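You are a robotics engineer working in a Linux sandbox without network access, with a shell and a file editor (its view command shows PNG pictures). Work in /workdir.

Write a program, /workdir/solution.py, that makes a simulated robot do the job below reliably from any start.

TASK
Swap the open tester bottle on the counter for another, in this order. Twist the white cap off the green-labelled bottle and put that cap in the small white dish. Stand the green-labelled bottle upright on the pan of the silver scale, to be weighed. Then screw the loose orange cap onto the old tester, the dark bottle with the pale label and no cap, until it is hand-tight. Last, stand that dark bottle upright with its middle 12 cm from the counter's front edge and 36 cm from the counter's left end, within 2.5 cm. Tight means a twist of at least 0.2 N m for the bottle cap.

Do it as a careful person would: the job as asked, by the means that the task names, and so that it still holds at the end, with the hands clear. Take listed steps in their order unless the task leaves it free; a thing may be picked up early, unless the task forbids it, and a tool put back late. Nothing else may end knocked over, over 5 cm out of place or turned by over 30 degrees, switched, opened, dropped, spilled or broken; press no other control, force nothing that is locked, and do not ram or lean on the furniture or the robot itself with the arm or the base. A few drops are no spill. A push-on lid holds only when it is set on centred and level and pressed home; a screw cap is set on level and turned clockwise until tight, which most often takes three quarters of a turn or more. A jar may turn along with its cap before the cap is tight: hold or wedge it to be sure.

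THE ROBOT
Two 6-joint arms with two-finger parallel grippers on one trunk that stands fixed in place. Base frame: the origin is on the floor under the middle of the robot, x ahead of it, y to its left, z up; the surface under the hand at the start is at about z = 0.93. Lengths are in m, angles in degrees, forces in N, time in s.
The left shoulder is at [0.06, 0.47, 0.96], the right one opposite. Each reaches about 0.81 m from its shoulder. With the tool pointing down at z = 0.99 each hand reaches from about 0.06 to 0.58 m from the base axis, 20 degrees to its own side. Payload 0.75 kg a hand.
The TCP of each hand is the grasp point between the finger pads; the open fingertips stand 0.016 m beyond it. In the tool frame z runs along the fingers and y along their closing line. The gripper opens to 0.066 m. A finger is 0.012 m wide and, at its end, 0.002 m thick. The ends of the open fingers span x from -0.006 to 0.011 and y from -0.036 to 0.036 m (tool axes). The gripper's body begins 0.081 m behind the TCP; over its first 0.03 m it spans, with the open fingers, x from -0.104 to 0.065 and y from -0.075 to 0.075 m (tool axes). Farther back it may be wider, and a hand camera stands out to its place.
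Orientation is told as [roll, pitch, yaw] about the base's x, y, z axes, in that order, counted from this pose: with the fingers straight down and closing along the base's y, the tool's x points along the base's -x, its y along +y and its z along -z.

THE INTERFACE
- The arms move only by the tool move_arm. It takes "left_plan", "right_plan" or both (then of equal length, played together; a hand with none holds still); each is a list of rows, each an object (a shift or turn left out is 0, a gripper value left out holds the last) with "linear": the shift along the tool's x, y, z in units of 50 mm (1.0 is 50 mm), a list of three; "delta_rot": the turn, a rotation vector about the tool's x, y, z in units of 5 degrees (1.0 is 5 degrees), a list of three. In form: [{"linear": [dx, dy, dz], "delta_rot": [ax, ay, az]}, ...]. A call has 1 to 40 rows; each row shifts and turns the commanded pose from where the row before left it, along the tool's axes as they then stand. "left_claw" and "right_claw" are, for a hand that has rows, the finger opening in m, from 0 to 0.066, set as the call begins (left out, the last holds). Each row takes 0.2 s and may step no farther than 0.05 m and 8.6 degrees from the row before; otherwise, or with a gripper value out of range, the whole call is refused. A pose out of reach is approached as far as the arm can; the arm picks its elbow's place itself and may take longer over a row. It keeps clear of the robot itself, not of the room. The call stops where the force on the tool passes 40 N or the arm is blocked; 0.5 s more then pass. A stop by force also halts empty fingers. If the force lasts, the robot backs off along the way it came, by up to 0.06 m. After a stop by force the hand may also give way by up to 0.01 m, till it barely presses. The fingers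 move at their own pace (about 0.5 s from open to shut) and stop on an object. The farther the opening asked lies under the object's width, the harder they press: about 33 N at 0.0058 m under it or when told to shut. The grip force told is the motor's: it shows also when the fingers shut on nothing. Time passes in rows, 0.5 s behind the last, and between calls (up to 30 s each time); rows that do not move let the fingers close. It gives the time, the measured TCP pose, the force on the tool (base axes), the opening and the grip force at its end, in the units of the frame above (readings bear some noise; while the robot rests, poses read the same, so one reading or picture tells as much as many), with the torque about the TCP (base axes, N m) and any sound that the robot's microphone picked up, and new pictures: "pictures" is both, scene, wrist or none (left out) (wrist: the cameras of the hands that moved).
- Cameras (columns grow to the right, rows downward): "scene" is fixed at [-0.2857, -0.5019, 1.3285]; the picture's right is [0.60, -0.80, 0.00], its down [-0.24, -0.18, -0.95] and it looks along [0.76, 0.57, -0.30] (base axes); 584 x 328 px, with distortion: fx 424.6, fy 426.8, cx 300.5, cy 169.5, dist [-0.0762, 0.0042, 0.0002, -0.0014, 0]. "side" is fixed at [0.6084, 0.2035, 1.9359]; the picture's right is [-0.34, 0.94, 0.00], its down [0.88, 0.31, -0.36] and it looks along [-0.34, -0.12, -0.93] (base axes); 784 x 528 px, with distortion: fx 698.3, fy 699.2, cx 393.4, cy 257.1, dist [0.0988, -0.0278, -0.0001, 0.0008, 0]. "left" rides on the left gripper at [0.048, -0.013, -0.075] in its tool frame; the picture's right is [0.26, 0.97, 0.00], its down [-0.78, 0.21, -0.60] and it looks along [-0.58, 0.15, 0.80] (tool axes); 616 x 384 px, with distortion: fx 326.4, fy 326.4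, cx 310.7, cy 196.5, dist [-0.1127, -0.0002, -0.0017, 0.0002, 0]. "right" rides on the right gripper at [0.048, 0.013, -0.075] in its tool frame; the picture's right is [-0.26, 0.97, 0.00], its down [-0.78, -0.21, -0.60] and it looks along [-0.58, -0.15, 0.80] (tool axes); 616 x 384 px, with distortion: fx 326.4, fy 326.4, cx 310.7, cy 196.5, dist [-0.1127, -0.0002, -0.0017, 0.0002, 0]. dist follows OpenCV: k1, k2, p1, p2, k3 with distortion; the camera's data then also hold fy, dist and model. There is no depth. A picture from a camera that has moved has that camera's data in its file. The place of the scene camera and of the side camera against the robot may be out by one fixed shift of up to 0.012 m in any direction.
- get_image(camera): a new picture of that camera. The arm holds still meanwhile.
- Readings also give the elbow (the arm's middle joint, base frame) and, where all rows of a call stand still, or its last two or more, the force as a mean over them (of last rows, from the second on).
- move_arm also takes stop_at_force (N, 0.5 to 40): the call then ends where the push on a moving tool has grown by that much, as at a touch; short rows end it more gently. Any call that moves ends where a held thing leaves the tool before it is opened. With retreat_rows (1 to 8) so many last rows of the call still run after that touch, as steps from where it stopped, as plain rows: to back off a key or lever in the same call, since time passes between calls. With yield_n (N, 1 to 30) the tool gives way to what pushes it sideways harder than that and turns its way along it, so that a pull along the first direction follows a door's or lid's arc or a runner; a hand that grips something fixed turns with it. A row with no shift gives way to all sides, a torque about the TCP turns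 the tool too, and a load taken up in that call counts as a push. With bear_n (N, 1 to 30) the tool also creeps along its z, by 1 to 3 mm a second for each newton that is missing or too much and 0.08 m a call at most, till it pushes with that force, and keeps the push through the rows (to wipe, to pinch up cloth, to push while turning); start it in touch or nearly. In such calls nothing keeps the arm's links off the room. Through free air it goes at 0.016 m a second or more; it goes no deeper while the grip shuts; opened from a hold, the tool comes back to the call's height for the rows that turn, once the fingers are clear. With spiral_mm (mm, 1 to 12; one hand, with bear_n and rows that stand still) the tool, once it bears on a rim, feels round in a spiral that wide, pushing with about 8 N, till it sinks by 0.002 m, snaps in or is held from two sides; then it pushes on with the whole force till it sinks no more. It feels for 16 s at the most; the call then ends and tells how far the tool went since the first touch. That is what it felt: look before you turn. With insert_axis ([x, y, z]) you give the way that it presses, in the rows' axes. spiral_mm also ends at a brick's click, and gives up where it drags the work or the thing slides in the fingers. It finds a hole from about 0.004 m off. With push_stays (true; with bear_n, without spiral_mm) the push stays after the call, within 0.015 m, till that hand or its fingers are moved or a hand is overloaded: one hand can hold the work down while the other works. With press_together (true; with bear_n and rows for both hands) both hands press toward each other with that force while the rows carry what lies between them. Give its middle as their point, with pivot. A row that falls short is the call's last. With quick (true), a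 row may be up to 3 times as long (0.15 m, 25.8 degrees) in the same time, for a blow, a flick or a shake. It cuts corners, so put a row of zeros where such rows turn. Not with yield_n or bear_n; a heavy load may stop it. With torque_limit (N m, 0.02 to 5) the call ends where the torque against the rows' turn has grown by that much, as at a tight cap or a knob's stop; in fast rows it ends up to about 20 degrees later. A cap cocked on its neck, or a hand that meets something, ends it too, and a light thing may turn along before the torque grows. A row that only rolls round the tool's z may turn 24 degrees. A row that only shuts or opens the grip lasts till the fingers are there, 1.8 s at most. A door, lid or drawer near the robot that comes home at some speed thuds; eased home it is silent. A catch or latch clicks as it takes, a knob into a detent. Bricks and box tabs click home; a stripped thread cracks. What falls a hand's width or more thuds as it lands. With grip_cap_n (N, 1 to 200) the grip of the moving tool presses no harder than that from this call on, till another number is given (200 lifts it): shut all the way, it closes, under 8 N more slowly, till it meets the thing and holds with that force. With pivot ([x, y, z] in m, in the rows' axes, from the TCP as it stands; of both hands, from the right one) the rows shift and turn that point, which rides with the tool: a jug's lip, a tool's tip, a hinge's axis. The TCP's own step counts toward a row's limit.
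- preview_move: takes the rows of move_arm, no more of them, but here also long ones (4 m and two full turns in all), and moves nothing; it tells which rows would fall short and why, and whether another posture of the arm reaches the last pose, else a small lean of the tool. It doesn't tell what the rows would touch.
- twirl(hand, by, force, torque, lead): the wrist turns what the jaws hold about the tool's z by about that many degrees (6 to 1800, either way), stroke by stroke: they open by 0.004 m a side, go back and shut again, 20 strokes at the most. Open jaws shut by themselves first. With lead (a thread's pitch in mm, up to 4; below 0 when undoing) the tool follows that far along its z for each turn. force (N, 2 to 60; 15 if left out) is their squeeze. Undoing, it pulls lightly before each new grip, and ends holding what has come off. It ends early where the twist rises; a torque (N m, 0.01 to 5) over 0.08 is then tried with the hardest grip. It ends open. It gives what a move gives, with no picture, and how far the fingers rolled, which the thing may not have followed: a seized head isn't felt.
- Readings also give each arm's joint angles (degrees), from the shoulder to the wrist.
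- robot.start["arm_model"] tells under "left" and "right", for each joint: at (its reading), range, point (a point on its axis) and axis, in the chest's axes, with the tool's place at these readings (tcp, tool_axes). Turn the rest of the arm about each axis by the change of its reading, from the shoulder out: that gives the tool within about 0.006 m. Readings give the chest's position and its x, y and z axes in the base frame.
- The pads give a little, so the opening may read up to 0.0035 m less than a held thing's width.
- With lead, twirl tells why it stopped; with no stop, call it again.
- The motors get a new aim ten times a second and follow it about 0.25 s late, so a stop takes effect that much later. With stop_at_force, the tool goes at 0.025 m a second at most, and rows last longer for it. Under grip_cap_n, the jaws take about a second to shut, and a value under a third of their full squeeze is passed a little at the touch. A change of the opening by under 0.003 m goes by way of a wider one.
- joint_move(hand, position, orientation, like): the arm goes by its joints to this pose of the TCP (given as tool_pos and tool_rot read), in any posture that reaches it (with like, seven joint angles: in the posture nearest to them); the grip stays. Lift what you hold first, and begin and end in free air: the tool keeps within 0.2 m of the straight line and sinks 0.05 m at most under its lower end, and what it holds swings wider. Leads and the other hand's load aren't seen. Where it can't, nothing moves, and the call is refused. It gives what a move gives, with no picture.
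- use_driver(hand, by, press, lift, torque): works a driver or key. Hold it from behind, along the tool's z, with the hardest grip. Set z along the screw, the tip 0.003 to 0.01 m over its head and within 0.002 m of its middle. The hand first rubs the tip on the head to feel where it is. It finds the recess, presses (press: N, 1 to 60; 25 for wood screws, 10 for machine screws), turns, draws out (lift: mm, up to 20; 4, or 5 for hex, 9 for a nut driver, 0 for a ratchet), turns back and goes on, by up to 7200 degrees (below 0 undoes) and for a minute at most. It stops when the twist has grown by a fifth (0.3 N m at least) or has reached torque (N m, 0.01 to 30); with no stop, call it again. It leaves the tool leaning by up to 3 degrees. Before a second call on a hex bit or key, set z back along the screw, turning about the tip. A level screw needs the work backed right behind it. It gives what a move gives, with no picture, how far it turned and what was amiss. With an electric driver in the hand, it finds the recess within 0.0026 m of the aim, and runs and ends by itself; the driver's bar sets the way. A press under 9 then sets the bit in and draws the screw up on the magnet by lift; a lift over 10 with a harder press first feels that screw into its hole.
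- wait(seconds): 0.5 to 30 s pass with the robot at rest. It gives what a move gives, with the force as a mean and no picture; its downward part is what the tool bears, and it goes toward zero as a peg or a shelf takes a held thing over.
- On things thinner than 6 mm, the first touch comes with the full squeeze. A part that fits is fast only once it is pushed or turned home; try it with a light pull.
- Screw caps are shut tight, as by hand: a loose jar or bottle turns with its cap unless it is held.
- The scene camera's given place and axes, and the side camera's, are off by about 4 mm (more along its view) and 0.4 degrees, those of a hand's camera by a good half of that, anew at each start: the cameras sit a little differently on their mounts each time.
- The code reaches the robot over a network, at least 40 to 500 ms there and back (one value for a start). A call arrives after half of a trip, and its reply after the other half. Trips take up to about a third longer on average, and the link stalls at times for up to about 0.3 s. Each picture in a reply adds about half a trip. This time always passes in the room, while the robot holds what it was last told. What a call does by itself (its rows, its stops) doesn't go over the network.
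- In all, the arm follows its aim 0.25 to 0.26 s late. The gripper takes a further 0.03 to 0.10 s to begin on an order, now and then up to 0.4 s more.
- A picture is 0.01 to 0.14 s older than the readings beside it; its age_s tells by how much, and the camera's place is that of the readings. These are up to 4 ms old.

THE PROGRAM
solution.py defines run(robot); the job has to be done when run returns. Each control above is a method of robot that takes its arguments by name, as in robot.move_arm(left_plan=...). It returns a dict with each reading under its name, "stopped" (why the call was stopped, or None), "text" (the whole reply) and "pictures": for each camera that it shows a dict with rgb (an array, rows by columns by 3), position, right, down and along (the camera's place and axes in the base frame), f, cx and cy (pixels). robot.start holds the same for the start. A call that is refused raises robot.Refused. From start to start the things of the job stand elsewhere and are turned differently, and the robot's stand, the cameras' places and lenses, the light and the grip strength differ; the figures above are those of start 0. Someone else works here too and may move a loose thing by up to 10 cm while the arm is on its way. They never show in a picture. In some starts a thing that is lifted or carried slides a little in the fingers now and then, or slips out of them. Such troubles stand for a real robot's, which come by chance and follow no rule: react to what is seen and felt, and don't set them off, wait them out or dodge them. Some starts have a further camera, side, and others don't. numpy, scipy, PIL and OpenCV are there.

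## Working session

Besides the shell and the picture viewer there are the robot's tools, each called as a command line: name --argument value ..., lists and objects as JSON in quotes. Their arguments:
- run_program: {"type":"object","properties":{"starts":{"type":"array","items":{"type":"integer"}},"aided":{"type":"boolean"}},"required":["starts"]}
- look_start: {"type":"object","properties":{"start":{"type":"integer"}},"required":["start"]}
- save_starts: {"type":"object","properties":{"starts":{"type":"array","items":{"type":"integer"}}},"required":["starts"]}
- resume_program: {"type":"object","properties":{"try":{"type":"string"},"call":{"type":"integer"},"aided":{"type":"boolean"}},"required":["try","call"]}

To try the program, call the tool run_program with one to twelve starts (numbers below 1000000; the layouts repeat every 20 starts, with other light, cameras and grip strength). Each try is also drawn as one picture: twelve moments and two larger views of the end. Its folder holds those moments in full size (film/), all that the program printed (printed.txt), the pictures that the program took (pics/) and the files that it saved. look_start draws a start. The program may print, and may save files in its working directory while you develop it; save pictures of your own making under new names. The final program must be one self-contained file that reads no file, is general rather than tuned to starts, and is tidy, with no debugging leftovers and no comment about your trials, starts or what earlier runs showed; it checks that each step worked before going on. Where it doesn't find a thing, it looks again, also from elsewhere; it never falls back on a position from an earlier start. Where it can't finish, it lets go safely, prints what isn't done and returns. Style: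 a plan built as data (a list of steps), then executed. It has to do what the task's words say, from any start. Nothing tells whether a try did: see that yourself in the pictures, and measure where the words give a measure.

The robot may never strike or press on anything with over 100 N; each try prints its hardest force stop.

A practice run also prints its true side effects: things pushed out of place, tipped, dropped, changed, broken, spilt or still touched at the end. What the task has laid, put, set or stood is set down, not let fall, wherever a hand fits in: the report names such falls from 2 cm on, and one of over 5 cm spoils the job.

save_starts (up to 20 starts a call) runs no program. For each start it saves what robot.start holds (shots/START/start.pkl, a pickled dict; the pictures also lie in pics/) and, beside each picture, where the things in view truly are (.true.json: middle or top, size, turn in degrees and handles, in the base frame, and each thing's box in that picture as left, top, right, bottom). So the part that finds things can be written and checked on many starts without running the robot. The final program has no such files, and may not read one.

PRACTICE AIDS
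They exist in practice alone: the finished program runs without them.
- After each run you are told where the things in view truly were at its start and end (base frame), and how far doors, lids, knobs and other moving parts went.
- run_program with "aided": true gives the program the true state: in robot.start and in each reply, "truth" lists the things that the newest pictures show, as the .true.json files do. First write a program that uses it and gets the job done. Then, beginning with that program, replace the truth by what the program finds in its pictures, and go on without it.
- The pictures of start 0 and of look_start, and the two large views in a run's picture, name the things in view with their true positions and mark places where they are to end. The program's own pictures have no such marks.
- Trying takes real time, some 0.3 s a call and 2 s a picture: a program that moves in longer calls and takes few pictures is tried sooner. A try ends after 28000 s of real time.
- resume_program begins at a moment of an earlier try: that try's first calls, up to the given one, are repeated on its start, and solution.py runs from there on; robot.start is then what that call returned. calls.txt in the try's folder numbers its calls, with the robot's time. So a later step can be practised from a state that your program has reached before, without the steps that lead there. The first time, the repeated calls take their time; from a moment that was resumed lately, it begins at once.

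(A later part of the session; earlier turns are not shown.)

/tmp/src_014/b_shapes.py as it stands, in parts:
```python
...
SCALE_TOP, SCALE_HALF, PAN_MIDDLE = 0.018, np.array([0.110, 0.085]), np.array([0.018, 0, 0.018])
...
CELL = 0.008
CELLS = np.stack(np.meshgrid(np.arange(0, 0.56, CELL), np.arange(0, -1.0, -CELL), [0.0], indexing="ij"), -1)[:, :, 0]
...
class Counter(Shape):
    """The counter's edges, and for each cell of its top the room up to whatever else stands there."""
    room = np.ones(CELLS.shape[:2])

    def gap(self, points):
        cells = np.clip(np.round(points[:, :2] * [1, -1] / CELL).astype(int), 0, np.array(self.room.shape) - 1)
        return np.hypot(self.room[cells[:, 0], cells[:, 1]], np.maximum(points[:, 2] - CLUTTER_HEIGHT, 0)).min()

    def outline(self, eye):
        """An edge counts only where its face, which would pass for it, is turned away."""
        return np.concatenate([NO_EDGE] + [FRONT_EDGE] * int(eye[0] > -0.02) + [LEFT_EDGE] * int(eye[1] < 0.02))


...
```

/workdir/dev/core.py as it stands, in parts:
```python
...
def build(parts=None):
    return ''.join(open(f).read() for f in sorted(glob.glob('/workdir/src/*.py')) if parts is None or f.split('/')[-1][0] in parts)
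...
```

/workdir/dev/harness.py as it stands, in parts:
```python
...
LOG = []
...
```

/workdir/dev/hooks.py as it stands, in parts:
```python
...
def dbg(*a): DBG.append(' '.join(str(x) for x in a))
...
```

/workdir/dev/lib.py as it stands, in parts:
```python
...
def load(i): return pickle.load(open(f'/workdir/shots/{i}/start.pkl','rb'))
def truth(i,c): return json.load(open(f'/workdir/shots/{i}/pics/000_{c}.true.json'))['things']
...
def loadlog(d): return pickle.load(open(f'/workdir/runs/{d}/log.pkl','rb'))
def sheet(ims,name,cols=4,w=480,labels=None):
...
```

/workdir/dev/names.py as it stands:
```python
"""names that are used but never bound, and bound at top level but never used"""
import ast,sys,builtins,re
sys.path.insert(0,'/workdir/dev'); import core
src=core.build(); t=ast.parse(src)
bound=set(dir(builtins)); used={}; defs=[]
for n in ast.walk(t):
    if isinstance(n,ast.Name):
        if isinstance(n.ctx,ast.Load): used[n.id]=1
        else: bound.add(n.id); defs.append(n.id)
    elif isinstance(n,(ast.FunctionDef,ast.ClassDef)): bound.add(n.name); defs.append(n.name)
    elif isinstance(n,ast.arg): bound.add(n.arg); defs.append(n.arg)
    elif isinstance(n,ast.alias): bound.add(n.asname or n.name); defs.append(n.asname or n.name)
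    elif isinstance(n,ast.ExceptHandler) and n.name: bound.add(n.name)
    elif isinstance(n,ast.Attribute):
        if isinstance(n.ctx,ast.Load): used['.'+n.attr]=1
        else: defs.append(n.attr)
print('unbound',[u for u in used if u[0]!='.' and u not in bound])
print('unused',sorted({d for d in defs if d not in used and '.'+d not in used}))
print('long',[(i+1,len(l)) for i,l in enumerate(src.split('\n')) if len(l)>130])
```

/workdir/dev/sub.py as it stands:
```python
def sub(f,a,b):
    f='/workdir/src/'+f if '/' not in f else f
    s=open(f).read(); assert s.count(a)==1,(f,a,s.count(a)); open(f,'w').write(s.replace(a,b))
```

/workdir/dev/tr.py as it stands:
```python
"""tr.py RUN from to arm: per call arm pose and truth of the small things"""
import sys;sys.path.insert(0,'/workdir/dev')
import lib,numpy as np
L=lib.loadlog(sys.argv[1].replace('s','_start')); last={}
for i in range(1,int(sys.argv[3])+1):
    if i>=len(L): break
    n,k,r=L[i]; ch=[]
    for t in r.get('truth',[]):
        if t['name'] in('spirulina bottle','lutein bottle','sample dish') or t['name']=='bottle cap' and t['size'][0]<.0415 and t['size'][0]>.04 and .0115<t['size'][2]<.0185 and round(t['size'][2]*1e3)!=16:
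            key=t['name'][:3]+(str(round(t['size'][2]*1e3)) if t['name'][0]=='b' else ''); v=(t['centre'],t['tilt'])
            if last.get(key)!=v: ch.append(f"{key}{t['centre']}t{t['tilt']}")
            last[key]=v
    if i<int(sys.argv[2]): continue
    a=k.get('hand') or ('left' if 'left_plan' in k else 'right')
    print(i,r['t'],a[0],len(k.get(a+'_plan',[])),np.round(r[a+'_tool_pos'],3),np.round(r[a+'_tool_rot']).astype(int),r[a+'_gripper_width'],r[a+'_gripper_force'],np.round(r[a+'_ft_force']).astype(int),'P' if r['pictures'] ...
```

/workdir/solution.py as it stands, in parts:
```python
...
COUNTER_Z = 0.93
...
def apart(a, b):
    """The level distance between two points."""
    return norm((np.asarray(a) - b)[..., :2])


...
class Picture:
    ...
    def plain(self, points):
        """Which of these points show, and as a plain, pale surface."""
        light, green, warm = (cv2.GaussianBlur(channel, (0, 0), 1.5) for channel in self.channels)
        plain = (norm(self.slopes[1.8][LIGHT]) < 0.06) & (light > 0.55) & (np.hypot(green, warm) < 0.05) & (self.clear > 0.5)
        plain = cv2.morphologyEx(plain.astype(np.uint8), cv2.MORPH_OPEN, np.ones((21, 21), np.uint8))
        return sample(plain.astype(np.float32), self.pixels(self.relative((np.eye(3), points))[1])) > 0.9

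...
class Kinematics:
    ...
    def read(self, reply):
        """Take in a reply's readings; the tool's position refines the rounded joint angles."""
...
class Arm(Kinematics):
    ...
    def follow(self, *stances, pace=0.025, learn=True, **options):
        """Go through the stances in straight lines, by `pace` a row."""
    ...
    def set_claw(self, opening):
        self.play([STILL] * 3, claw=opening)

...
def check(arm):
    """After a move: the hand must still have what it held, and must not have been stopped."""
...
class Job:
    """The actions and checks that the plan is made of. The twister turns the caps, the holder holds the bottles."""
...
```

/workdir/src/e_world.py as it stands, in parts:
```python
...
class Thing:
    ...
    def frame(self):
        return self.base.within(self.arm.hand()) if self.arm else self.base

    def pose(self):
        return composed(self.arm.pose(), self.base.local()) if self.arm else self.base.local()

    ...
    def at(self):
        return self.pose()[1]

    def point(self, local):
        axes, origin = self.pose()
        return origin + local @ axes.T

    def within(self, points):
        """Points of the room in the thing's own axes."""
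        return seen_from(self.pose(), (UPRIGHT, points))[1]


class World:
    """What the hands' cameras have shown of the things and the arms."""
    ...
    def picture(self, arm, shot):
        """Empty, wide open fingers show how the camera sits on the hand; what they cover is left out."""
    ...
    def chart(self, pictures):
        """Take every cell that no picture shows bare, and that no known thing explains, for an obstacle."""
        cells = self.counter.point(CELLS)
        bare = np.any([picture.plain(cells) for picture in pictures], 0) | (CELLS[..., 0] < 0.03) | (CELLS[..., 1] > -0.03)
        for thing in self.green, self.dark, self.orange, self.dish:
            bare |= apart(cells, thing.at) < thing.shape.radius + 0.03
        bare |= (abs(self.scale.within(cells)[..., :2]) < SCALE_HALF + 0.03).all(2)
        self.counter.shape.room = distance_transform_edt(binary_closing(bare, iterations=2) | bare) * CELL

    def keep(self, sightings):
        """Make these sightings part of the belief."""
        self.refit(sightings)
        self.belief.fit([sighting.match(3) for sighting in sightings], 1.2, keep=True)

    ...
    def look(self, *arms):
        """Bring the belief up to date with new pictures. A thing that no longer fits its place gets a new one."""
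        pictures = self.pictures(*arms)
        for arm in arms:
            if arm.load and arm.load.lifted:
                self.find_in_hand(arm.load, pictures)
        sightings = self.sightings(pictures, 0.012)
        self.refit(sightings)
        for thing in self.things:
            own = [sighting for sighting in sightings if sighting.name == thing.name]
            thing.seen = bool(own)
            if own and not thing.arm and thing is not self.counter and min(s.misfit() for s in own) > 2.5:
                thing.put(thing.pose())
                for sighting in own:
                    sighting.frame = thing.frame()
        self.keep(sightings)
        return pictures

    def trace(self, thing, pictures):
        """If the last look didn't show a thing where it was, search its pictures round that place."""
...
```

View /workdir/v/a.png

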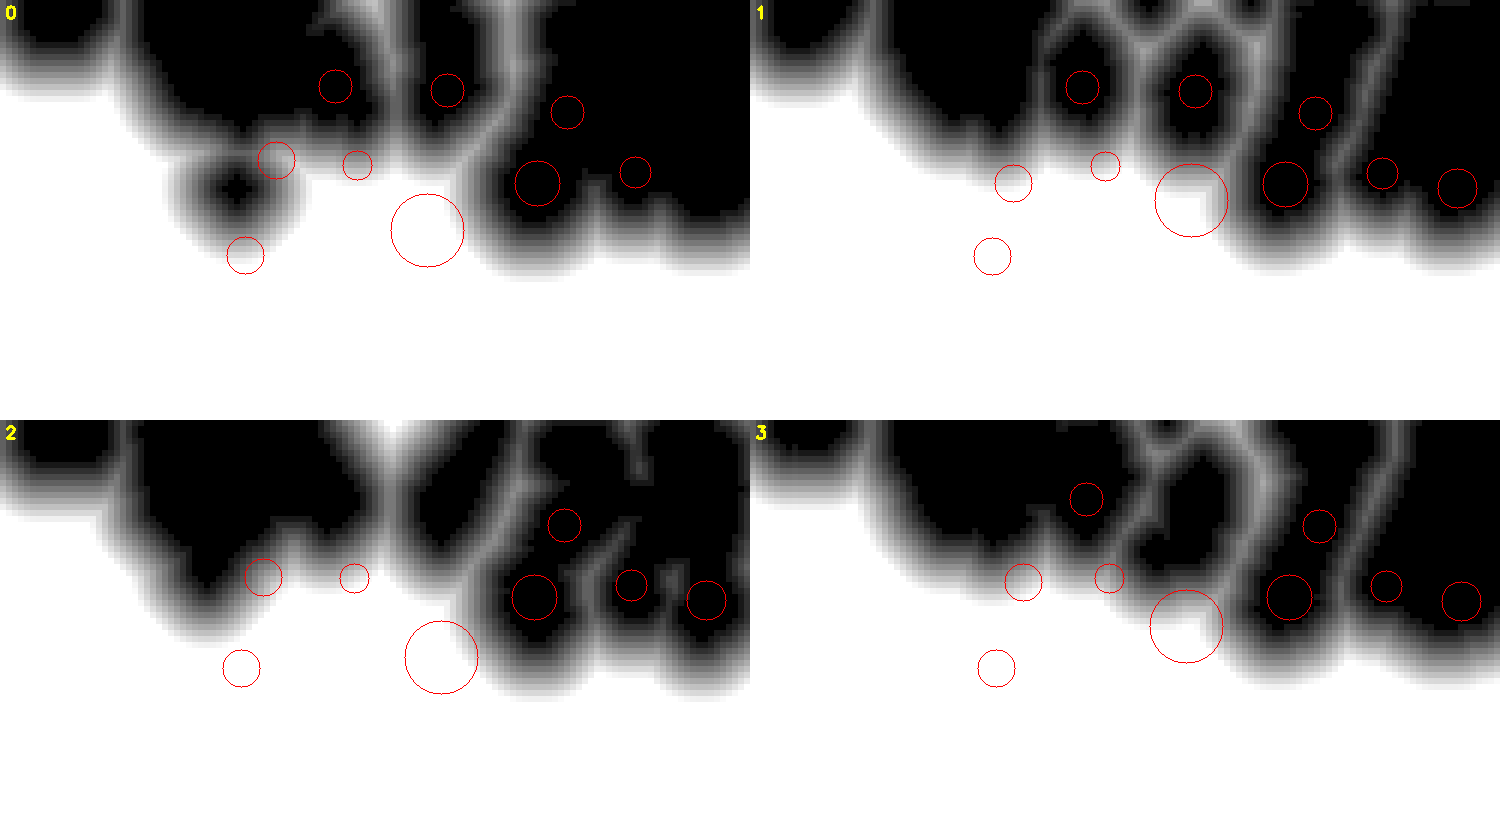

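```bash
cd /workdir; cat > /tmp/e8.py <<'E'
import sys;sys.path.insert(0,'/workdir/dev')
from sub import sub
s=open('/workdir/src/e_world.py').read()
a=s.index('        cells = self.counter.point(CELLS)'); b=s.index('    def keep(')
sub('e_world.py',s[a:b],'''        top, cells = self.counter.shape, self.counter.point(CELLS)
        known = [picture.plain(cells) for picture in pictures if picture.frame.pose()[1][2] > COUNTER_Z + 0.24]
        if known:
            known += [apart(cells, thing.at) < thing.shape.radius + 0.03 for thing in self.things
                      if thing.shape.profile and not thing.lifted]
            known.append((abs(self.scale.within(cells)[..., :2]) < SCALE_HALF + 0.03).all(2))
            top.bare = top.bare | np.any(known, 0)
            top.room = distance_transform_edt(binary_closing(top.bare, iterations=2) | top.bare) * CELL

''')
sub('e_world.py','no picture shows bare, and','no picture from high up has shown bare, and')
sub('e_world.py','''        self.keep(sightings)
        return pictures
''','''        self.keep(sightings)
        self.chart(pictures)
        return pictures
''')
sub('b_shapes.py','''    room = np.ones(CELLS.shape[:2])
''','''    bare = (CELLS[..., 0] < 0.03) | (CELLS[..., 1] > -0.03)
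    room = np.ones(bare.shape)
''')
E
python3 /tmp/e8.py
cat > dev/faults.py <<'E'


# ---- development only: drops a carried thing once, to try the recovery
FAULTS={}
_go=go; CARRY=[]; _carry=carry
def carry(W,arm,*a,**k):
    CARRY.append(0); CARRY_ON.append(1)
    try: return _carry(W,arm,*a,**k)
    finally: CARRY_ON.clear()
CARRY_ON=[]
def go(arm,*S,**k):
    if CARRY_ON:
        CARRY[-1]+=1
        if (len(CARRY),CARRY[-1]) in FAULTS.get('now',[]):
            arm.follow(*S,**k); dbg('  DROP',len(LOG),arm.load.name); arm.set_claw(.066)
            if arm.load.shape.tall and arm.load.at[2]<COUNTER_Z+.3: arm.load.lost_by_fault=True
            arm.set_claw(0); return check(arm)
    _go(arm,*S,**k)
_survey=Job.survey
def survey(J):
    _survey(J)
    d=next(t['centre'] for n,k,r in LOG for t in r.get('truth',[]) if t['name']=='sample dish')
    FAULTS['now']=next((v for k,v in PLAN.items() if abs(k[0]-d[0])+abs(k[1]-d[1])<.0025),[]); dbg('faults',FAULTS['now'])
Job.survey=survey
E
cat > dev/mkf.py <<'E'
"""mkf.py start:carry,leg[;carry,leg] ... builds the dev program with injected drops"""
import sys;sys.path.insert(0,'/workdir/dev')
import core,lib,glob
plan={}
for a in sys.argv[1:]:
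    s,f=a.split(':'); n=int(s)%20
    d=next(t['centre'] for i in(n,n+20) for c in('side','scene','left','right') if glob.glob(f'/workdir/shots/{i}/pics/000_{c}.true.json') for t in lib.truth(i,c) if t['name']=='sample dish')
    plan[tuple(d[:2])]=[tuple(map(int,x.split(','))) for x in f.split(';')]
src=core.build()+open('/workdir/dev/hooks.py').read()+open('/workdir/dev/faults.py').read()+f'PLAN={plan}\n'+open('/workdir/dev/harness.py').read()
open('/workdir/solution.py','w').write(src); compile(src,'s','exec'); print(plan)
E
python3 dev/names.py; python3 dev/mkf.py 28:2,2 29:2,4 30:3,3 31:3,4 33:6,3 34:6,4 35:5,1 36:3,5
```

```text
unbound []
unused ['_', 'grip', 'run']
long [(218, 141), (219, 139), (1091, 132), (1149, 131), (1193, 133), (1512, 134), (1583, 139), (1614, 142), (1717, 137)]
{(0.409, -0.31): [(2, 2)], (0.482, -0.323): [(2, 4)], (0.425, -0.279): [(3, 3)], (0.508, -0.41): [(3, 4)], (0.524, -0.325): [(6, 3)], (0.424, -0.284): [(6, 4)], (0.483, -0.403): [(5, 1)], (0.329, -0.362): [(3, 5)]}
```

run_program --starts '[28,29,30,31,33,34,35,36]' --aided true

```text
start 28: the program ran to its end; ended at 485 s after 273 calls; force stops 0; side effects: none; picture: runs/015_start28/film.png
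truly, at the start (base frame, m): spirulina bottle middle [0.45, -0.16, 0.974], turned -90.0 degrees; bottle cap middle [0.45, -0.16, 1.013], turned -90.0 degrees; sample dish middle [0.409, -0.31, 0.947], turned 177.0 degrees; scale pan top [0.498, 0.02, 0.948], turned -90.0 degrees; lutein bottle middle [0.545, -0.181, 0.979], turned 84.0 degrees; stocking counter top [0.61, -0.602, 0.93], turned -90.0 degrees; scale tare button middle [0.394, -0.035, 0.949], slid to -0.0 (shut 0.0, open 0.002); bottle cap middle [0.57, -0.31, 0.936], turned -90.0 degrees; bottle cap middle [0.545, -0.55, 1.036], turned -30.0 degrees; bottle cap middle [0.675, -0.28, 1.008], turned 66.0 degrees; collagen bottle middle [0.545, -0.55, 0.987], turned -30.0 degrees; scale middle [0.48, 0.02, 0.939], turned -90.0 degrees; sample bottle middle [0.675, -0.28, 0.971], turned 66.0 degrees; bottle cap middle [0.67, -0.43, 1.008], turned -80.0 degrees; sample bottle middle [0.67, -0.43, 0.971], turned -80.0 degrees
truly, at the end (base frame, m): spirulina bottle middle [0.501, 0.019, 0.992], turned -49.0 degrees; bottle cap middle [0.41, -0.308, 0.946], turned 96.0 degrees; sample dish middle [0.409, -0.31, 0.947], turned 177.0 degrees; scale pan top [0.498, 0.02, 0.948], turned -90.0 degrees; lutein bottle middle [0.349, -0.203, 0.979], turned 108.0 degrees; stocking counter top [0.61, -0.602, 0.93], turned -90.0 degrees; bottle cap middle [0.349, -0.203, 1.025], turned 159.0 degrees; bottle cap middle [0.545, -0.55, 1.036], turned -30.0 degrees; collagen bottle middle [0.545, -0.55, 0.987], turned -30.0 degrees; scale tare button middle [0.394, -0.035, 0.949], slid to -0.0 (shut 0.0, open 0.002); bottle cap middle [0.67, -0.43, 1.008], turned -80.0 degrees; bottle cap middle [0.675, -0.28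, 1.008], turned 66.0 degrees; sample bottle middle [0.67, -0.43, 0.971], turned -80.0 degrees; sample bottle middle [0.675, -0.28, 0.971], turned 66.0 degrees; bottle cap middle [0.56, -0.68, 1.016], turned -15.0 degrees; bottle cap middle [0.64, -0.59, 1.008], turned 40.0 degrees
truly, parts that move: scale tare button slides from 0 (shut) to 2 (open) mm: -0 at the start, -0 to -0 on the way, -0 at the end; printer power switch turns from -12 (shut) to 12 (open) degrees: 12 at the start, 12 to 12 on the way, 12 at the end; print button slides from 0 (shut) to 3 (open) mm: -0 at the start, -0 to -0 on the way, -0 at the end; cards drawer slides from 0 (shut) to 400 (open) mm: 0 at the start, 0 to 0 on the way, 0 at the end; spray bottle trigger turns from 0 (shut) to 20 (open) degrees: -0 at the start, -0 to -0 on the way, -0 at the end
Trouble with 'put the white cap in the dish': the white cap slipped out of the fingers.
Done.
calls 274 pics 56 cpu 29

start 29: the program ran to its end; ended at 478 s after 285 calls; force stops 0; side effects: none; picture: runs/015_start29/film.png
truly, at the start (base frame, m): spirulina bottle middle [0.5, -0.11, 0.974], turned -90.0 degrees; bottle cap middle [0.5, -0.11, 1.013], turned -90.0 degrees; sample dish middle [0.482, -0.323, 0.947], turned 52.0 degrees; scale pan top [0.548, 0.07, 0.948], turned -90.0 degrees; lutein bottle middle [0.592, -0.145, 0.979], turned -141.0 degrees; stocking counter top [0.66, -0.552, 0.93], turned -90.0 degrees; scale tare button middle [0.444, 0.015, 0.949], slid to -0.0 (shut 0.0, open 0.002); bottle cap middle [0.62, -0.26, 0.936], turned -90.0 degrees; bottle cap middle [0.595, -0.5, 1.036], turned -30.0 degrees
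truly, at the end (base frame, m): spirulina bottle middle [0.552, 0.067, 0.992], turned -50.0 degrees; bottle cap middle [0.479, -0.329, 0.946], turned 16.0 degrees; sample dish middle [0.482, -0.323, 0.947], turned 52.0 degrees; scale pan top [0.548, 0.07, 0.948], turned -90.0 degrees; lutein bottle middle [0.398, -0.153, 0.979], turned -114.0 degrees; bottle cap middle [0.398, -0.153, 1.025], turned 157.0 degrees; bottle cap middle [0.595, -0.5, 1.036], turned -30.0 degrees; collagen bottle middle [0.595, -0.5, 0.987], turned -30.0 degrees; scale tare button middle [0.444, 0.015, 0.949], slid to -0.0 (shut 0.0, open 0.002); scale middle [0.53, 0.07, 0.939], turned -90.0 degrees; bottle cap middle [0.61, -0.63, 1.016], turned -15.0 degrees; bottle cap middle [0.72, -0.38, 1.008], turned -80.0 degrees; calcium bottle middle [0.61, -0.63, 0.976], turned -15.0 degrees; bottle cap middle [0.69, -0.54, 1.008], turned 40.0 degrees
truly, parts that move: scale tare button slides from 0 (shut) to 2 (open) mm: -0 at the start, -0 to -0 on the way, -0 at the end; printer power switch turns from -12 (shut) to 12 (open) degrees: 12 at the start, 12 to 12 on the way, 12 at the end; print button slides from 0 (shut) to 3 (open) mm: -0 at the start, -0 to -0 on the way, -0 at the end; cards drawer slides from 0 (shut) to 400 (open) mm: 0 at the start, 0 to 0 on the way, 0 at the end; spray bottle trigger turns from 0 (shut) to 20 (open) degrees: -0 at the start, -0 to -0 on the way, -0 at the end
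Trouble with 'put the white cap in the dish': the white cap slipped out of the fingers.
Done.
calls 286 pics 56 cpu 30

start 30: the program ran to its end; ended at 1100 s after 497 calls; force stops 0; side effects: spirulina shelf tipped; spirulina bottle was let fall 3 cm into its place; picture: runs/015_start30/film.png
truly, at the start (base frame, m): spirulina bottle middle [0.5, -0.11, 0.974], turned -90.0 degrees; bottle cap middle [0.5, -0.11, 1.013], turned -90.0 degrees; sample dish middle [0.425, -0.279, 0.947], turned 137.0 degrees; scale pan top [0.548, 0.07, 0.948], turned -90.0 degrees; lutein bottle middle [0.61, -0.15, 0.979], turned -90.0 degrees; bottle cap middle [0.595, -0.5, 1.036], turned -30.0 degrees; bottle cap middle [0.62, -0.26, 0.936], turned -90.0 degrees; scale tare button middle [0.444, 0.015, 0.949], slid to -0.0 (shut 0.0, open 0.002); collagen bottle middle [0.595, -0.5, 0.987], turned -30.0 degrees; bottle cap middle [0.725, -0.23, 1.008], turned 66.0 degrees; bottle cap middle [0.72, -0.38, 1.008], turned -80.0 degrees
truly, at the end (base frame, m): spirulina bottle middle [0.475, -0.087, 0.956], turned -169.0 degrees; bottle cap middle [0.426, -0.279, 0.946], turned 151.0 degrees; sample dish middle [0.425, -0.279, 0.947], turned 137.0 degrees; scale pan top [0.548, 0.07, 0.948], turned -90.0 degrees; lutein bottle middle [0.61, -0.15, 0.979], turned -90.0 degrees; stocking counter top [0.66, -0.552, 0.93], turned -90.0 degrees; bottle cap middle [0.595, -0.5, 1.036], turned -30.0 degrees; collagen bottle middle [0.595, -0.5, 0.987], turned -30.0 degrees; bottle cap middle [0.62, -0.26, 0.936], turned -90.0 degrees; scale tare button middle [0.444, 0.015, 0.949], slid to -0.0 (shut 0.0, open 0.002); scale middle [0.53,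 0.07, 0.939], turned -90.0 degrees; bottle cap middle [0.61, -0.63, 1.016], turned -15.0 degrees
truly, parts that move: scale tare button slides from 0 (shut) to 2 (open) mm: -0 at the start, -0 to -0 on the way, -0 at the end; printer power switch turns from -12 (shut) to 12 (open) degrees: 12 at the start, 12 to 12 on the way, 12 at the end; print button slides from 0 (shut) to 3 (open) mm: -0 at the start, -0 to -0 on the way, -0 at the end; cards drawer slides from 0 (shut) to 400 (open) mm: 0 at the start, 0 to 0 on the way, 0 at the end; spray bottle trigger turns from 0 (shut) to 20 (open) degrees: -0 at the start, -0 to -0 on the way, -0 at the end
Trouble with 'stand the green-labelled bottle on the pan': the green-labelled bottle slipped out of the fingers.
Trouble with 'see where a thing has got to': the green-labelled bottle is not to be seen.
Trouble with 'see where a thing has got to': the green-labelled bottle is not to be seen.
Trouble with 'see where a thing has got to': the green-labelled bottle is not to be seen.
Trouble with 'see where a thing has got to': the green-labelled bottle is not to be seen.
Trouble with 'see where a thing has got to': the green-labelled bottle is not to be seen.
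Trouble with 'see where a thing has got to': the green-labelled bottle is not to be seen.
Trouble with 'see where a thing has got to': the green-labelled bottle is not to be seen.
Trouble with 'see where a thing has got to': the green-labelled bottle is not to be seen.
Trouble with 'see where a thing has got to': the green-labelled bottle is not to be seen.
Trouble with 'see where a thing has got to': the green-labelled bottle is not to be seen.
Trouble with 'see where a thing has got to': the green-labelled bottle is not to be seen.
Trouble with 'see where a thing has got to': the green-labelled bottle is not to be seen.
Not done: see where a thing has got to; bring the green-labelled bottle between the hands; hold the green-labelled bottle; twist the white cap off; put the white cap in the dish; stand the green-labelled bottle on the pan; bring the dark bottle between the hands; bring the orange cap within reach; hold the dark bottle; set the orange cap on the dark bottle; screw the orange cap tight; stand the dark bottle in its place; take the hands clear.
calls 498 pics 191 cpu 102

start 31: the program ran to its end; ended at 454 s after 262 calls; force stops 0; side effects: none; picture: runs/015_start31/film.png
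truly, at the start (base frame, m): spirulina bottle middle [0.45, -0.16, 0.974], turned -90.0 degrees; bottle cap middle [0.45, -0.16, 1.013], turned -90.0 degrees; sample dish middle [0.508, -0.41, 0.947], turned 1.0 degrees; scale pan top [0.498, 0.02, 0.948], turned -90.0 degrees; lutein bottle middle [0.571, -0.198, 0.979], turned 162.0 degrees; stocking counter top [0.61, -0.602, 0.93], turned -90.0 degrees; bottle cap middle [0.57, -0.31, 0.936], turned -90.0 degrees; scale tare button middle [0.394, -0.035, 0.949], slid to -0.0 (shut 0.0, open 0.002); bottle cap middle [0.545, -0.55, 1.036], turned -30.0 degrees; collagen bottle middle [0.545, -0.55, 0.987], turned -30.0 degrees; bottle cap middle [0.675, -0.28, 1.008], turned 66.0 degrees; bottle cap middle [0.67, -0.43, 1.008], turned -80.0 degrees; sample bottle middle [0.675, -0.28, 0.971], turned 66.0 degrees; scale middle [0.48, 0.02, 0.939], turned -90.0 degrees; sample bottle middle [0.67, -0.43, 0.971], turned -80.0 degrees
truly, at the end (base frame, m): spirulina bottle middle [0.482, 0.014, 0.992], turned -48.0 degrees; bottle cap middle [0.508, -0.409, 0.946], turned 158.0 degrees; sample dish middle [0.508, -0.41, 0.947], turned 0.0 degrees; scale pan top [0.498, 0.02, 0.948], turned -90.0 degrees; lutein bottle middle [0.349, -0.201, 0.979], turned -167.0 degrees; stocking counter top [0.61, -0.602, 0.93], turned -90.0 degrees; bottle cap middle [0.349, -0.201, 1.024], turned 148.0 degrees; bottle cap middle [0.545, -0.55, 1.036], turned -30.0 degrees; collagen bottle middle [0.545, -0.55, 0.987], turned -30.0 degrees; scale tare button middle [0.394, -0.035, 0.949], slid to -0.0 (shut 0.0, open 0.002); bottle cap middle [0.67, -0.43, 1.008], turned -80.0 degrees; bottle cap middle [0.675, -0.28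, 1.008], turned 66.0 degrees; sample bottle middle [0.67, -0.43, 0.971], turned -80.0 degrees; sample bottle middle [0.675, -0.28, 0.971], turned 66.0 degrees; bottle cap middle [0.56, -0.68, 1.016], turned -15.0 degrees; bottle cap middle [0.64, -0.59, 1.008], turned 40.0 degrees
truly, parts that move: scale tare button slides from 0 (shut) to 2 (open) mm: -0 at the start, -0 to -0 on the way, -0 at the end; printer power switch turns from -12 (shut) to 12 (open) degrees: 12 at the start, 12 to 12 on the way, 12 at the end; print button slides from 0 (shut) to 3 (open) mm: -0 at the start, -0 to -0 on the way, -0 at the end; cards drawer slides from 0 (shut) to 400 (open) mm: 0 at the start, 0 to 0 on the way, 0 at the end; spray bottle trigger turns from 0 (shut) to 20 (open) degrees: -0 at the start, -0 to -0 on the way, -0 at the end
Trouble with 'stand the green-labelled bottle on the pan': the green-labelled bottle slipped out of the fingers.
Done.
calls 263 pics 49 cpu 27

start 33: the program ran to its end; ended at 491 s after 304 calls; force stops 0; side effects: none; picture: runs/015_start33/film.png
truly, at the start (base frame, m): spirulina bottle middle [0.45, -0.06, 0.974], turned -90.0 degrees; bottle cap middle [0.45, -0.06, 1.013], turned -90.0 degrees; sample dish middle [0.524, -0.325, 0.947], turned 94.0 degrees; scale pan top [0.498, 0.12, 0.948], turned -90.0 degrees; lutein bottle middle [0.547, -0.087, 0.979], turned 67.0 degrees; stocking counter top [0.61, -0.502, 0.93], turned -90.0 degrees; bottle cap middle [0.57, -0.21, 0.936], turned -90.0 degrees; scale tare button middle [0.394, 0.065, 0.949], slid to -0.0 (shut 0.0, open 0.002); bottle cap middle [0.545, -0.45, 1.036], turned -30.0 degrees; collagen bottle middle [0.545, -0.45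, 0.987], turned -30.0 degrees; bottle cap middle [0.675, -0.18, 1.008], turned 66.0 degrees; bottle cap middle [0.67, -0.33, 1.008], turned -80.0 degrees; sample bottle middle [0.675, -0.18, 0.971], turned 66.0 degrees; scale middle [0.48, 0.12, 0.939], turned -90.0 degrees; sample bottle middle [0.67, -0.33, 0.971], turned -80.0 degrees
truly, at the end (base frame, m): spirulina bottle middle [0.5, 0.119, 0.992], turned -53.0 degrees; bottle cap middle [0.526, -0.326, 0.946], turned 162.0 degrees; sample dish middle [0.525, -0.325, 0.947], turned 94.0 degrees; scale pan top [0.498, 0.12, 0.948], turned -90.0 degrees; lutein bottle middle [0.351, -0.101, 0.979], turned 93.0 degrees; stocking counter top [0.61, -0.502, 0.93], turned -90.0 degrees; bottle cap middle [0.545, -0.45, 1.036], turned -30.0 degrees; bottle cap middle [0.351, -0.101, 1.025], turned 102.0 degrees; collagen bottle middle [0.545, -0.45, 0.987], turned -30.0 degrees; scale middle [0.48, 0.12, 0.939], turned -90.0 degrees; scale tare button middle [0.394, 0.065, 0.949], slid to -0.0 (shut 0.0, open 0.002); bottle cap middle [0.56, -0.58, 1.016], turned -15.0 degrees; calcium bottle middle [0.56, -0.58, 0.976], turned -15.0 degrees; bottle cap middle [0.64, -0.49, 1.008], turned 40.0 degrees; bottle cap middle [0.67, -0.33, 1.008], turned -80.0 degrees; vitamin bottle middle [0.64, -0.49, 0.971], turned 40.0 degrees
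truly, parts that move: scale tare button slides from 0 (shut) to 2 (open) mm: -0 at the start, -0 to -0 on the way, -0 at the end; printer power switch turns from -12 (shut) to 12 (open) degrees: 12 at the start, 12 to 12 on the way, 12 at the end; print button slides from 0 (shut) to 3 (open) mm: -0 at the start, -0 to -0 on the way, -0 at the end; cards drawer slides from 0 (shut) to 400 (open) mm: 0 at the start, 0 to 0 on the way, 0 at the end; spray bottle trigger turns from 0 (shut) to 20 (open) degrees: -0 at the start, -0 to -0 on the way, -0 at the end
Trouble with 'set the orange cap on the dark bottle': the orange cap slipped out of the fingers.
Done.
calls 305 pics 61 cpu 30

start 34: the program ran to its end; ended at 528 s after 289 calls; force stops 0; side effects: none; picture: runs/015_start34/film.png
truly, at the start (base frame, m): spirulina bottle middle [0.45, -0.11, 0.974], turned -90.0 degrees; bottle cap middle [0.45, -0.11, 1.013], turned -90.0 degrees; sample dish middle [0.424, -0.284, 0.947], turned -83.0 degrees; scale pan top [0.498, 0.07, 0.948], turned -90.0 degrees; lutein bottle middle [0.545, -0.149, 0.979], turned -51.0 degrees; stocking counter top [0.61, -0.552, 0.93], turned -90.0 degrees; bottle cap middle [0.545, -0.5, 1.036], turned -30.0 degrees; bottle cap middle [0.57, -0.26, 0.936], turned -90.0 degrees; collagen bottle middle [0.545, -0.5, 0.987], turned -30.0 degrees; scale tare button middle [0.394, 0.015, 0.949], slid to -0.0 (shut 0.0, open 0.002); bottle cap middle [0.675, -0.23, 1.008], turned 66.0 degrees; bottle cap middle [0.67, -0.38, 1.008], turned -80.0 degrees; sample bottle middle [0.675, -0.23, 0.971], turned 66.0 degrees; sample bottle middle [0.67, -0.38, 0.971], turned -80.0 degrees; bottle cap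 middle [0.64, -0.54, 1.008], turned 40.0 degrees
truly, at the end (base frame, m): spirulina bottle middle [0.499, 0.069, 0.992], turned -50.0 degrees; bottle cap middle [0.425, -0.284, 0.946], turned 144.0 degrees; sample dish middle [0.424, -0.284, 0.947], turned -83.0 degrees; scale pan top [0.499, 0.069, 0.948], turned -90.0 degrees; lutein bottle middle [0.291, 0.109, 0.979], turned -17.0 degrees; stocking counter top [0.61, -0.552, 0.93], turned -90.0 degrees; bottle cap middle [0.545, -0.5, 1.036], turned -30.0 degrees; bottle cap middle [0.43, 0.147, 0.954], turned -94.0 degrees; collagen bottle middle [0.545, -0.5, 0.987], turned -30.0 degrees; bottle cap middle [0.67, -0.38, 1.008], turned -80.0 degrees; bottle cap middle [0.56, -0.63, 1.016], turned -15.0 degrees; scale middle [0.481, 0.069, 0.939], turned -90.0 degrees; bottle cap middle [0.64, -0.54, 1.008], turned 40.0 degrees; scale tare button middle [0.395, 0.014, 0.949], slid to -0.0 (shut 0.0, open 0.002); sample bottle middle [0.67, -0.38, 0.971], turned -80.0 degrees; calcium bottle middle [0.56, -0.63, 0.976], turned -15.0 degrees
truly, parts that move: scale tare button slides from 0 (shut) to 2 (open) mm: -0 at the start, -0 to -0 on the way, -0 at the end; printer power switch turns from -12 (shut) to 12 (open) degrees: 12 at the start, 12 to 12 on the way, 12 at the end; print button slides from 0 (shut) to 3 (open) mm: -0 at the start, -0 to -0 on the way, -0 at the end; cards drawer slides from 0 (shut) to 400 (open) mm: 0 at the start, 0 to 0 on the way, 0 at the end; spray bottle trigger turns from 0 (shut) to 20 (open) degrees: -0 at the start, -0 to -0 on the way, -0 at the end
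Trouble with 'set the orange cap on the dark bottle': the orange cap slipped out of the fingers.
Not done: bring the orange cap within reach; hold the dark bottle; set the orange cap on the dark bottle; screw the orange cap tight; stand the dark bottle in its place; take the hands clear.
calls 290 pics 60 cpu 32

start 35: the program ran to its end; ended at 456 s after 278 calls; force stops 0; side effects: none; picture: runs/015_start35/film.png
truly, at the start (base frame, m): spirulina bottle middle [0.45, -0.16, 0.974], turned -90.0 degrees; bottle cap middle [0.45, -0.16, 1.013], turned -90.0 degrees; sample dish middle [0.483, -0.403, 0.947], turned -81.0 degrees; scale pan top [0.498, 0.02, 0.948], turned -90.0 degrees; lutein bottle middle [0.576, -0.202, 0.979], turned -139.0 degrees; scale tare button middle [0.394, -0.035, 0.949], slid to -0.0 (shut 0.0, open 0.002); bottle cap middle [0.57, -0.31, 0.936], turned -90.0 degrees; bottle cap middle [0.545, -0.55, 1.036], turned -30.0 degrees; collagen bottle middle [0.545, -0.55, 0.987], turned -30.0 degrees; bottle cap middle [0.675, -0.28, 1.008], turned 66.0 degrees; bottle cap middle [0.67, -0.43, 1.008], turned -80.0 degrees; scale middle [0.48, 0.02, 0.939], turned -90.0 degrees; sample bottle middle [0.675, -0.28, 0.971], turned 66.0 degrees
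truly, at the end (base frame, m): spirulina bottle middle [0.498, 0.019, 0.992], turned -49.0 degrees; bottle cap middle [0.483, -0.403, 0.946], turned 134.0 degrees; sample dish middle [0.483, -0.403, 0.947], turned -81.0 degrees; scale pan top [0.498, 0.02, 0.948], turned -90.0 degrees; lutein bottle middle [0.348, -0.201, 0.979], turned -109.0 degrees; bottle cap middle [0.348, -0.201, 1.025], turned 149.0 degrees; bottle cap middle [0.545, -0.55, 1.036], turned -30.0 degrees; collagen bottle middle [0.545, -0.55, 0.987], turned -30.0 degrees; scale tare button middle [0.394, -0.035, 0.949], slid to -0.0 (shut 0.0, open 0.002); bottle cap middle [0.67, -0.43, 1.008], turned -80.0 degrees; bottle cap middle [0.675, -0.28, 1.008], turned 66.0 degrees; sample bottle middle [0.67, -0.43, 0.971], turned -80.0 degrees; sample bottle middle [0.675, -0.28, 0.971], turned 66.0 degrees; bottle cap middle [0.56, -0.68, 1.016], turned -15.0 degrees; scale middle [0.48, 0.02, 0.939], turned -90.0 degrees; bottle cap middle [0.64, -0.59, 1.008], turned 40.0 degrees
truly, parts that move: scale tare button slides from 0 (shut) to 2 (open) mm: -0 at the start, -0 to -0 on the way, -0 at the end; printer power switch turns from -12 (shut) to 12 (open) degrees: 12 at the start, 12 to 12 on the way, 12 at the end; print button slides from 0 (shut) to 3 (open) mm: -0 at the start, -0 to -0 on the way, -0 at the end; cards drawer slides from 0 (shut) to 400 (open) mm: 0 at the start, 0 to 0 on the way, 0 at the end; spray bottle trigger turns from 0 (shut) to 20 (open) degrees: -0 at the start, -0 to -0 on the way, -0 at the end
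Trouble with 'bring the orange cap within reach': the orange cap slipped out of the fingers.
Done.
calls 279 pics 54 cpu 29

start 36: the program ran to its end; ended at 47 s after 24 calls; force stops 0; side effects: none; picture: runs/015_start36/film.png
truly, at the start (base frame, m): spirulina bottle middle [0.45, -0.16, 0.974], turned -90.0 degrees; bottle cap middle [0.45, -0.16, 1.013], turned -90.0 degrees; sample dish middle [0.329, -0.362, 0.947], turned -2.0 degrees; scale pan top [0.498, 0.02, 0.948], turned -90.0 degrees; lutein bottle middle [0.567, -0.185, 0.979], turned -58.0 degrees; scale tare button middle [0.394, -0.035, 0.949], slid to -0.0 (shut 0.0, open 0.002); bottle cap middle [0.57, -0.31, 0.936], turned -90.0 degrees; scale middle [0.48, 0.02, 0.939], turned -90.0 degrees; bottle cap middle [0.675, -0.28, 1.008], turned 66.0 degrees; bottle cap middle [0.545, -0.55, 1.036], turned -30.0 degrees
truly, at the end (base frame, m): spirulina bottle middle [0.45, -0.16, 0.974], turned -90.0 degrees; bottle cap middle [0.45, -0.16, 1.013], turned -90.0 degrees; sample dish middle [0.329, -0.362, 0.947], turned -2.0 degrees; scale pan top [0.498, 0.02, 0.948], turned -90.0 degrees; lutein bottle middle [0.567, -0.185, 0.979], turned -58.0 degrees; stocking counter top [0.61, -0.602, 0.93], turned -90.0 degrees; bottle cap middle [0.545, -0.55, 1.036], turned -30.0 degrees; bottle cap middle [0.57, -0.31, 0.936], turned -90.0 degrees; collagen bottle middle [0.545, -0.55, 0.987], turned -30.0 degrees; scale tare button middle [0.394, -0.035, 0.949], slid to -0.0 (shut 0.0, open 0.002); bottle cap middle [0.67, -0.43, 1.008], turned -80.0 degrees; bottle cap middle [0.675, -0.28, 1.008], turned 66.0 degrees; sample bottle middle [0.67, -0.43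, 0.971], turned -80.0 degrees; sample bottle middle [0.675, -0.28, 0.971], turned 66.0 degrees; bottle cap middle [0.56, -0.68, 1.016], turned -15.0 degrees; scale middle [0.48, 0.02, 0.939], turned -90.0 degrees
truly, parts that move: scale tare button slides from 0 (shut) to 2 (open) mm: -0 at the start, -0 to -0 on the way, -0 at the end; printer power switch turns from -12 (shut) to 12 (open) degrees: 12 at the start, 12 to 12 on the way, 12 at the end
Trouble with 'bring the green-labelled bottle between the hands': there is no free spot that both hands reach.
Trouble with 'bring the green-labelled bottle between the hands': there is no free spot that both hands reach.
Trouble with 'bring the green-labelled bottle between the hands': there is no free spot that both hands reach.
Trouble with 'bring the green-labelled bottle between the hands': there is no free spot that both hands reach.
Trouble with 'bring the green-labelled bottle between the hands': there is no free spot that both hands reach.
Not done: bring the green-labelled bottle between the hands; hold the green-labelled bottle; twist the white cap off; put the white cap in the dish; stand the green-labelled bottle on the pan; bring the dark bottle between the hands; bring the orange cap within reach; hold the dark bottle; set the orange cap on the dark bottle; screw the orange cap tight; stand the dark bottle in its place; take the hands clear.
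calls 25 pics 12 cpu 18
```

```bash
cd /workdir; cat runs/015_start36/dbg.txt | head -5; sed -n '/DROP/,$p' runs/015_start34/dbg.txt | cut -c1-150 | head -50; echo; grep -B3 -A3 DROP runs/015_start30/dbg.txt | cut -c1-150; n=$(grep DROP runs/015_start30/dbg.txt | awk '{print $2}'); python3 dev/tr.py 015s30 $((n-3)) $((n+4)) | cut -c1-170
```

```text
STEP 1 find the things and the counter's corner None
faults [(3, 5)]
STEP 25 bring the green-labelled bottle between the hands None
TROUBLE 24 there is no free spot that both hands reach
STEP 25 bring the green-labelled bottle between the hands right
  DROP 175 orange cap
   # 175 move_arm None ['heard: thud']
TROUBLE 178 the orange cap slipped out of the fingers
STEP 179 see where a thing has got to right
  look 186 r gre* 0,3,0 | whi* -5,0,0 | dis* -5,0,0 | dar* -3,2,0 | ora* -4,0,0
STEP 187 bring the dark bottle between the hands right
  look 189 l whi* -5,-1,0 | dis* -5,-1,0 | dar* -3,1,0 | ora* -4,0,0
  look 191 l whi* -5,-1,0 | dis* -5,0,0 | dar* -3,1,0
  course 194 dark  l tilt 30 [25, 25, 20, 20, 20, 20, 20, 20, 20, 20, 20]
  look 200 l dis* -5,0,0 | dar*^ -4,1,2
  look 207 l whi* -5,0,0 | dis* -5,0,0 | dar* -2,1,0 | ora* -4,0,0
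STEP 208 bring the orange cap within reach left
  look 209 l whi* -5,0,0 | dis* -5,1,0 | ora* -4,1,0
  look 211 l whi* -5,1,0 | dis* -5,1,0 | ora* -5,2,0
  course 216 orang l tilt 35 [19, 19, 19, 19, 34, 34, 54, 69, 69, 69, 44, 39, 39, 34]
  look 223 l gre* -2,2,0 | ora*^ -4,5,-1 t1
  look 231 l gre* -2,2,0 | ora* -4,4,0
STEP 232 bring the orange cap within reach left
  look 233 l gre* -2,2,0 | ora* -3,3,0
  look 235 l gre* -2,1,0 | ora* -3,3,0
  course 240 orang l tilt 5 [37, 37]
  look 241 l gre* -2,1,0 | ora*^ -3,2,-1
  look 249 l gre* -3,1,0 | ora* -3,3,0
STEP 250 bring the orange cap within reach left
  look 251 l gre* -3,1,0
  look 253 l gre* -3,1,1 | ora* -2,3,0
  course 258 orang l tilt 5 [37, 37]
  look 259 l gre* -3,1,1 | ora*^ -2,3,-1 t1
  look 267 l gre* -3,1,1 | ora* -2,2,0
STEP 268 bring the orange cap within reach left
  look 269 l gre* -3,1,1 | ora* -2,2,0
  look 272 l gre* -3,1,1 | ora* -2,2,0
  course 277 orang l tilt 5 [37, 37]
  look 278 l gre* -3,1,1 | ora*^ -3,2,-1
  look 286 l gre* -3,2,1 | ora* -3,2,0

  look 101 r gre^ 6,-6,0 | whi* 5,-8,0 | dis* 5,-8,0 | dar* 7,-9,0 | ora* 5,-9,0
STEP 102 stand the green-labelled bottle on the pan right
  course 103 green l tilt 78 [20, 20, 20, 20, 30, 30, 30, 30, 30, 30, 30, 38, 38]
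  DROP 106 green-labelled bottle
TROUBLE 109 the green-labelled bottle slipped out of the fingers
STEP 110 see where a thing has got to right
  look 115 r gre -48,49,18 t90 | dis* 5,-8,0 | dar* 8,-9,0 | ora* 6,-9,0
103 206.1 l 5 [ 0.342 -0.089  0.992] [  9 -75 -74] 0.0509 32.9 [  6 -16  -6]   spi[0.348, -0.091, 0.992]t0
104 208.1 l 5 [ 0.377 -0.06   0.994] [ 10 -75 -70] 0.0509 32.7 [  9 -15  -4]   spi[0.383, -0.062, 0.993]t0
105 209.8 l 5 [ 0.414 -0.032  1.005] [ 10 -76 -65] 0.0509 32.5 [ 10 -14  -6]   spi[0.42, -0.033, 1.003]t0
106 211.3 l 3 [ 0.414 -0.032  1.006] [ 10 -76 -66] 0.0659 0.1 [  8 -12  -4]   spi[0.466, -0.089, 0.956]t90
107 213.0 l 3 [ 0.414 -0.032  1.007] [ 10 -76 -66] 0.0 22.8 [  9 -14  -3]   spi[0.475, -0.087, 0.956]t90
108 214.7 l 3 [ 0.414 -0.032  1.007] [ 11 -76 -66] 0.0658 0.1 [  7 -11  -6]  
109 216.2 l 4 [0.374 0.025 1.022] [ 11 -76 -67] 0.0658 0.0 [  9 -11  -3]  
110 218.5 r 8 [ 0.29  -0.35   1.148] [  4 -24  26] 0.0659 0.0 [-6  0 -7]  
```

```bash
cd /workdir; cat > /tmp/t2.py <<'E'
import sys;sys.path.insert(0,'/workdir/dev')
import replay,lib,core,numpy as np,cv2,types,io,contextlib,os
D='015_start36'
L=lib.loadlog(D); m=core.mod()
class R:
    start=L[0][2]; i=0
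    class Refused(Exception): pass
    def __getattr__(s,n):
        def f(**k):
            R.i+=1; return L[R.i][2]
        return f
P=[]
ch=m.World.chart
def chart(W,p): P.extend(p); ch(W,p)
m.World.chart=chart
J=m.Job(R()); J.survey(); W=J.world
print([round(p.frame.pose()[1][2]-.93,3) for p in P])
for t in W.things: print(t.name,t.at.round(3))
room=W.counter.shape.room; im=np.dstack([np.clip(room*3000,0,255).astype(np.uint8)]*3)
ims=[cv2.resize(im,None,fx=6,fy=6,interpolation=0)[::-1]]+[p.rgb for p in P]
lib.sheet(ims,'a',3,500)
E
python3 /tmp/t2.py
```

```text
[np.float64(0.278), np.float64(0.279), np.float64(0.277), np.float64(0.275), np.float64(0.269), np.float64(0.27), np.float64(0.275), np.float64(0.271)]
green-labelled bottle [ 0.452 -0.166  0.93 ]
dark bottle [ 0.569 -0.194  0.93 ]
orange cap [ 0.567 -0.32   0.93 ]
dish [ 0.324 -0.363  0.93 ]
scale [0.486 0.015 0.93 ]
counter [0.214 0.163 0.93 ]
```

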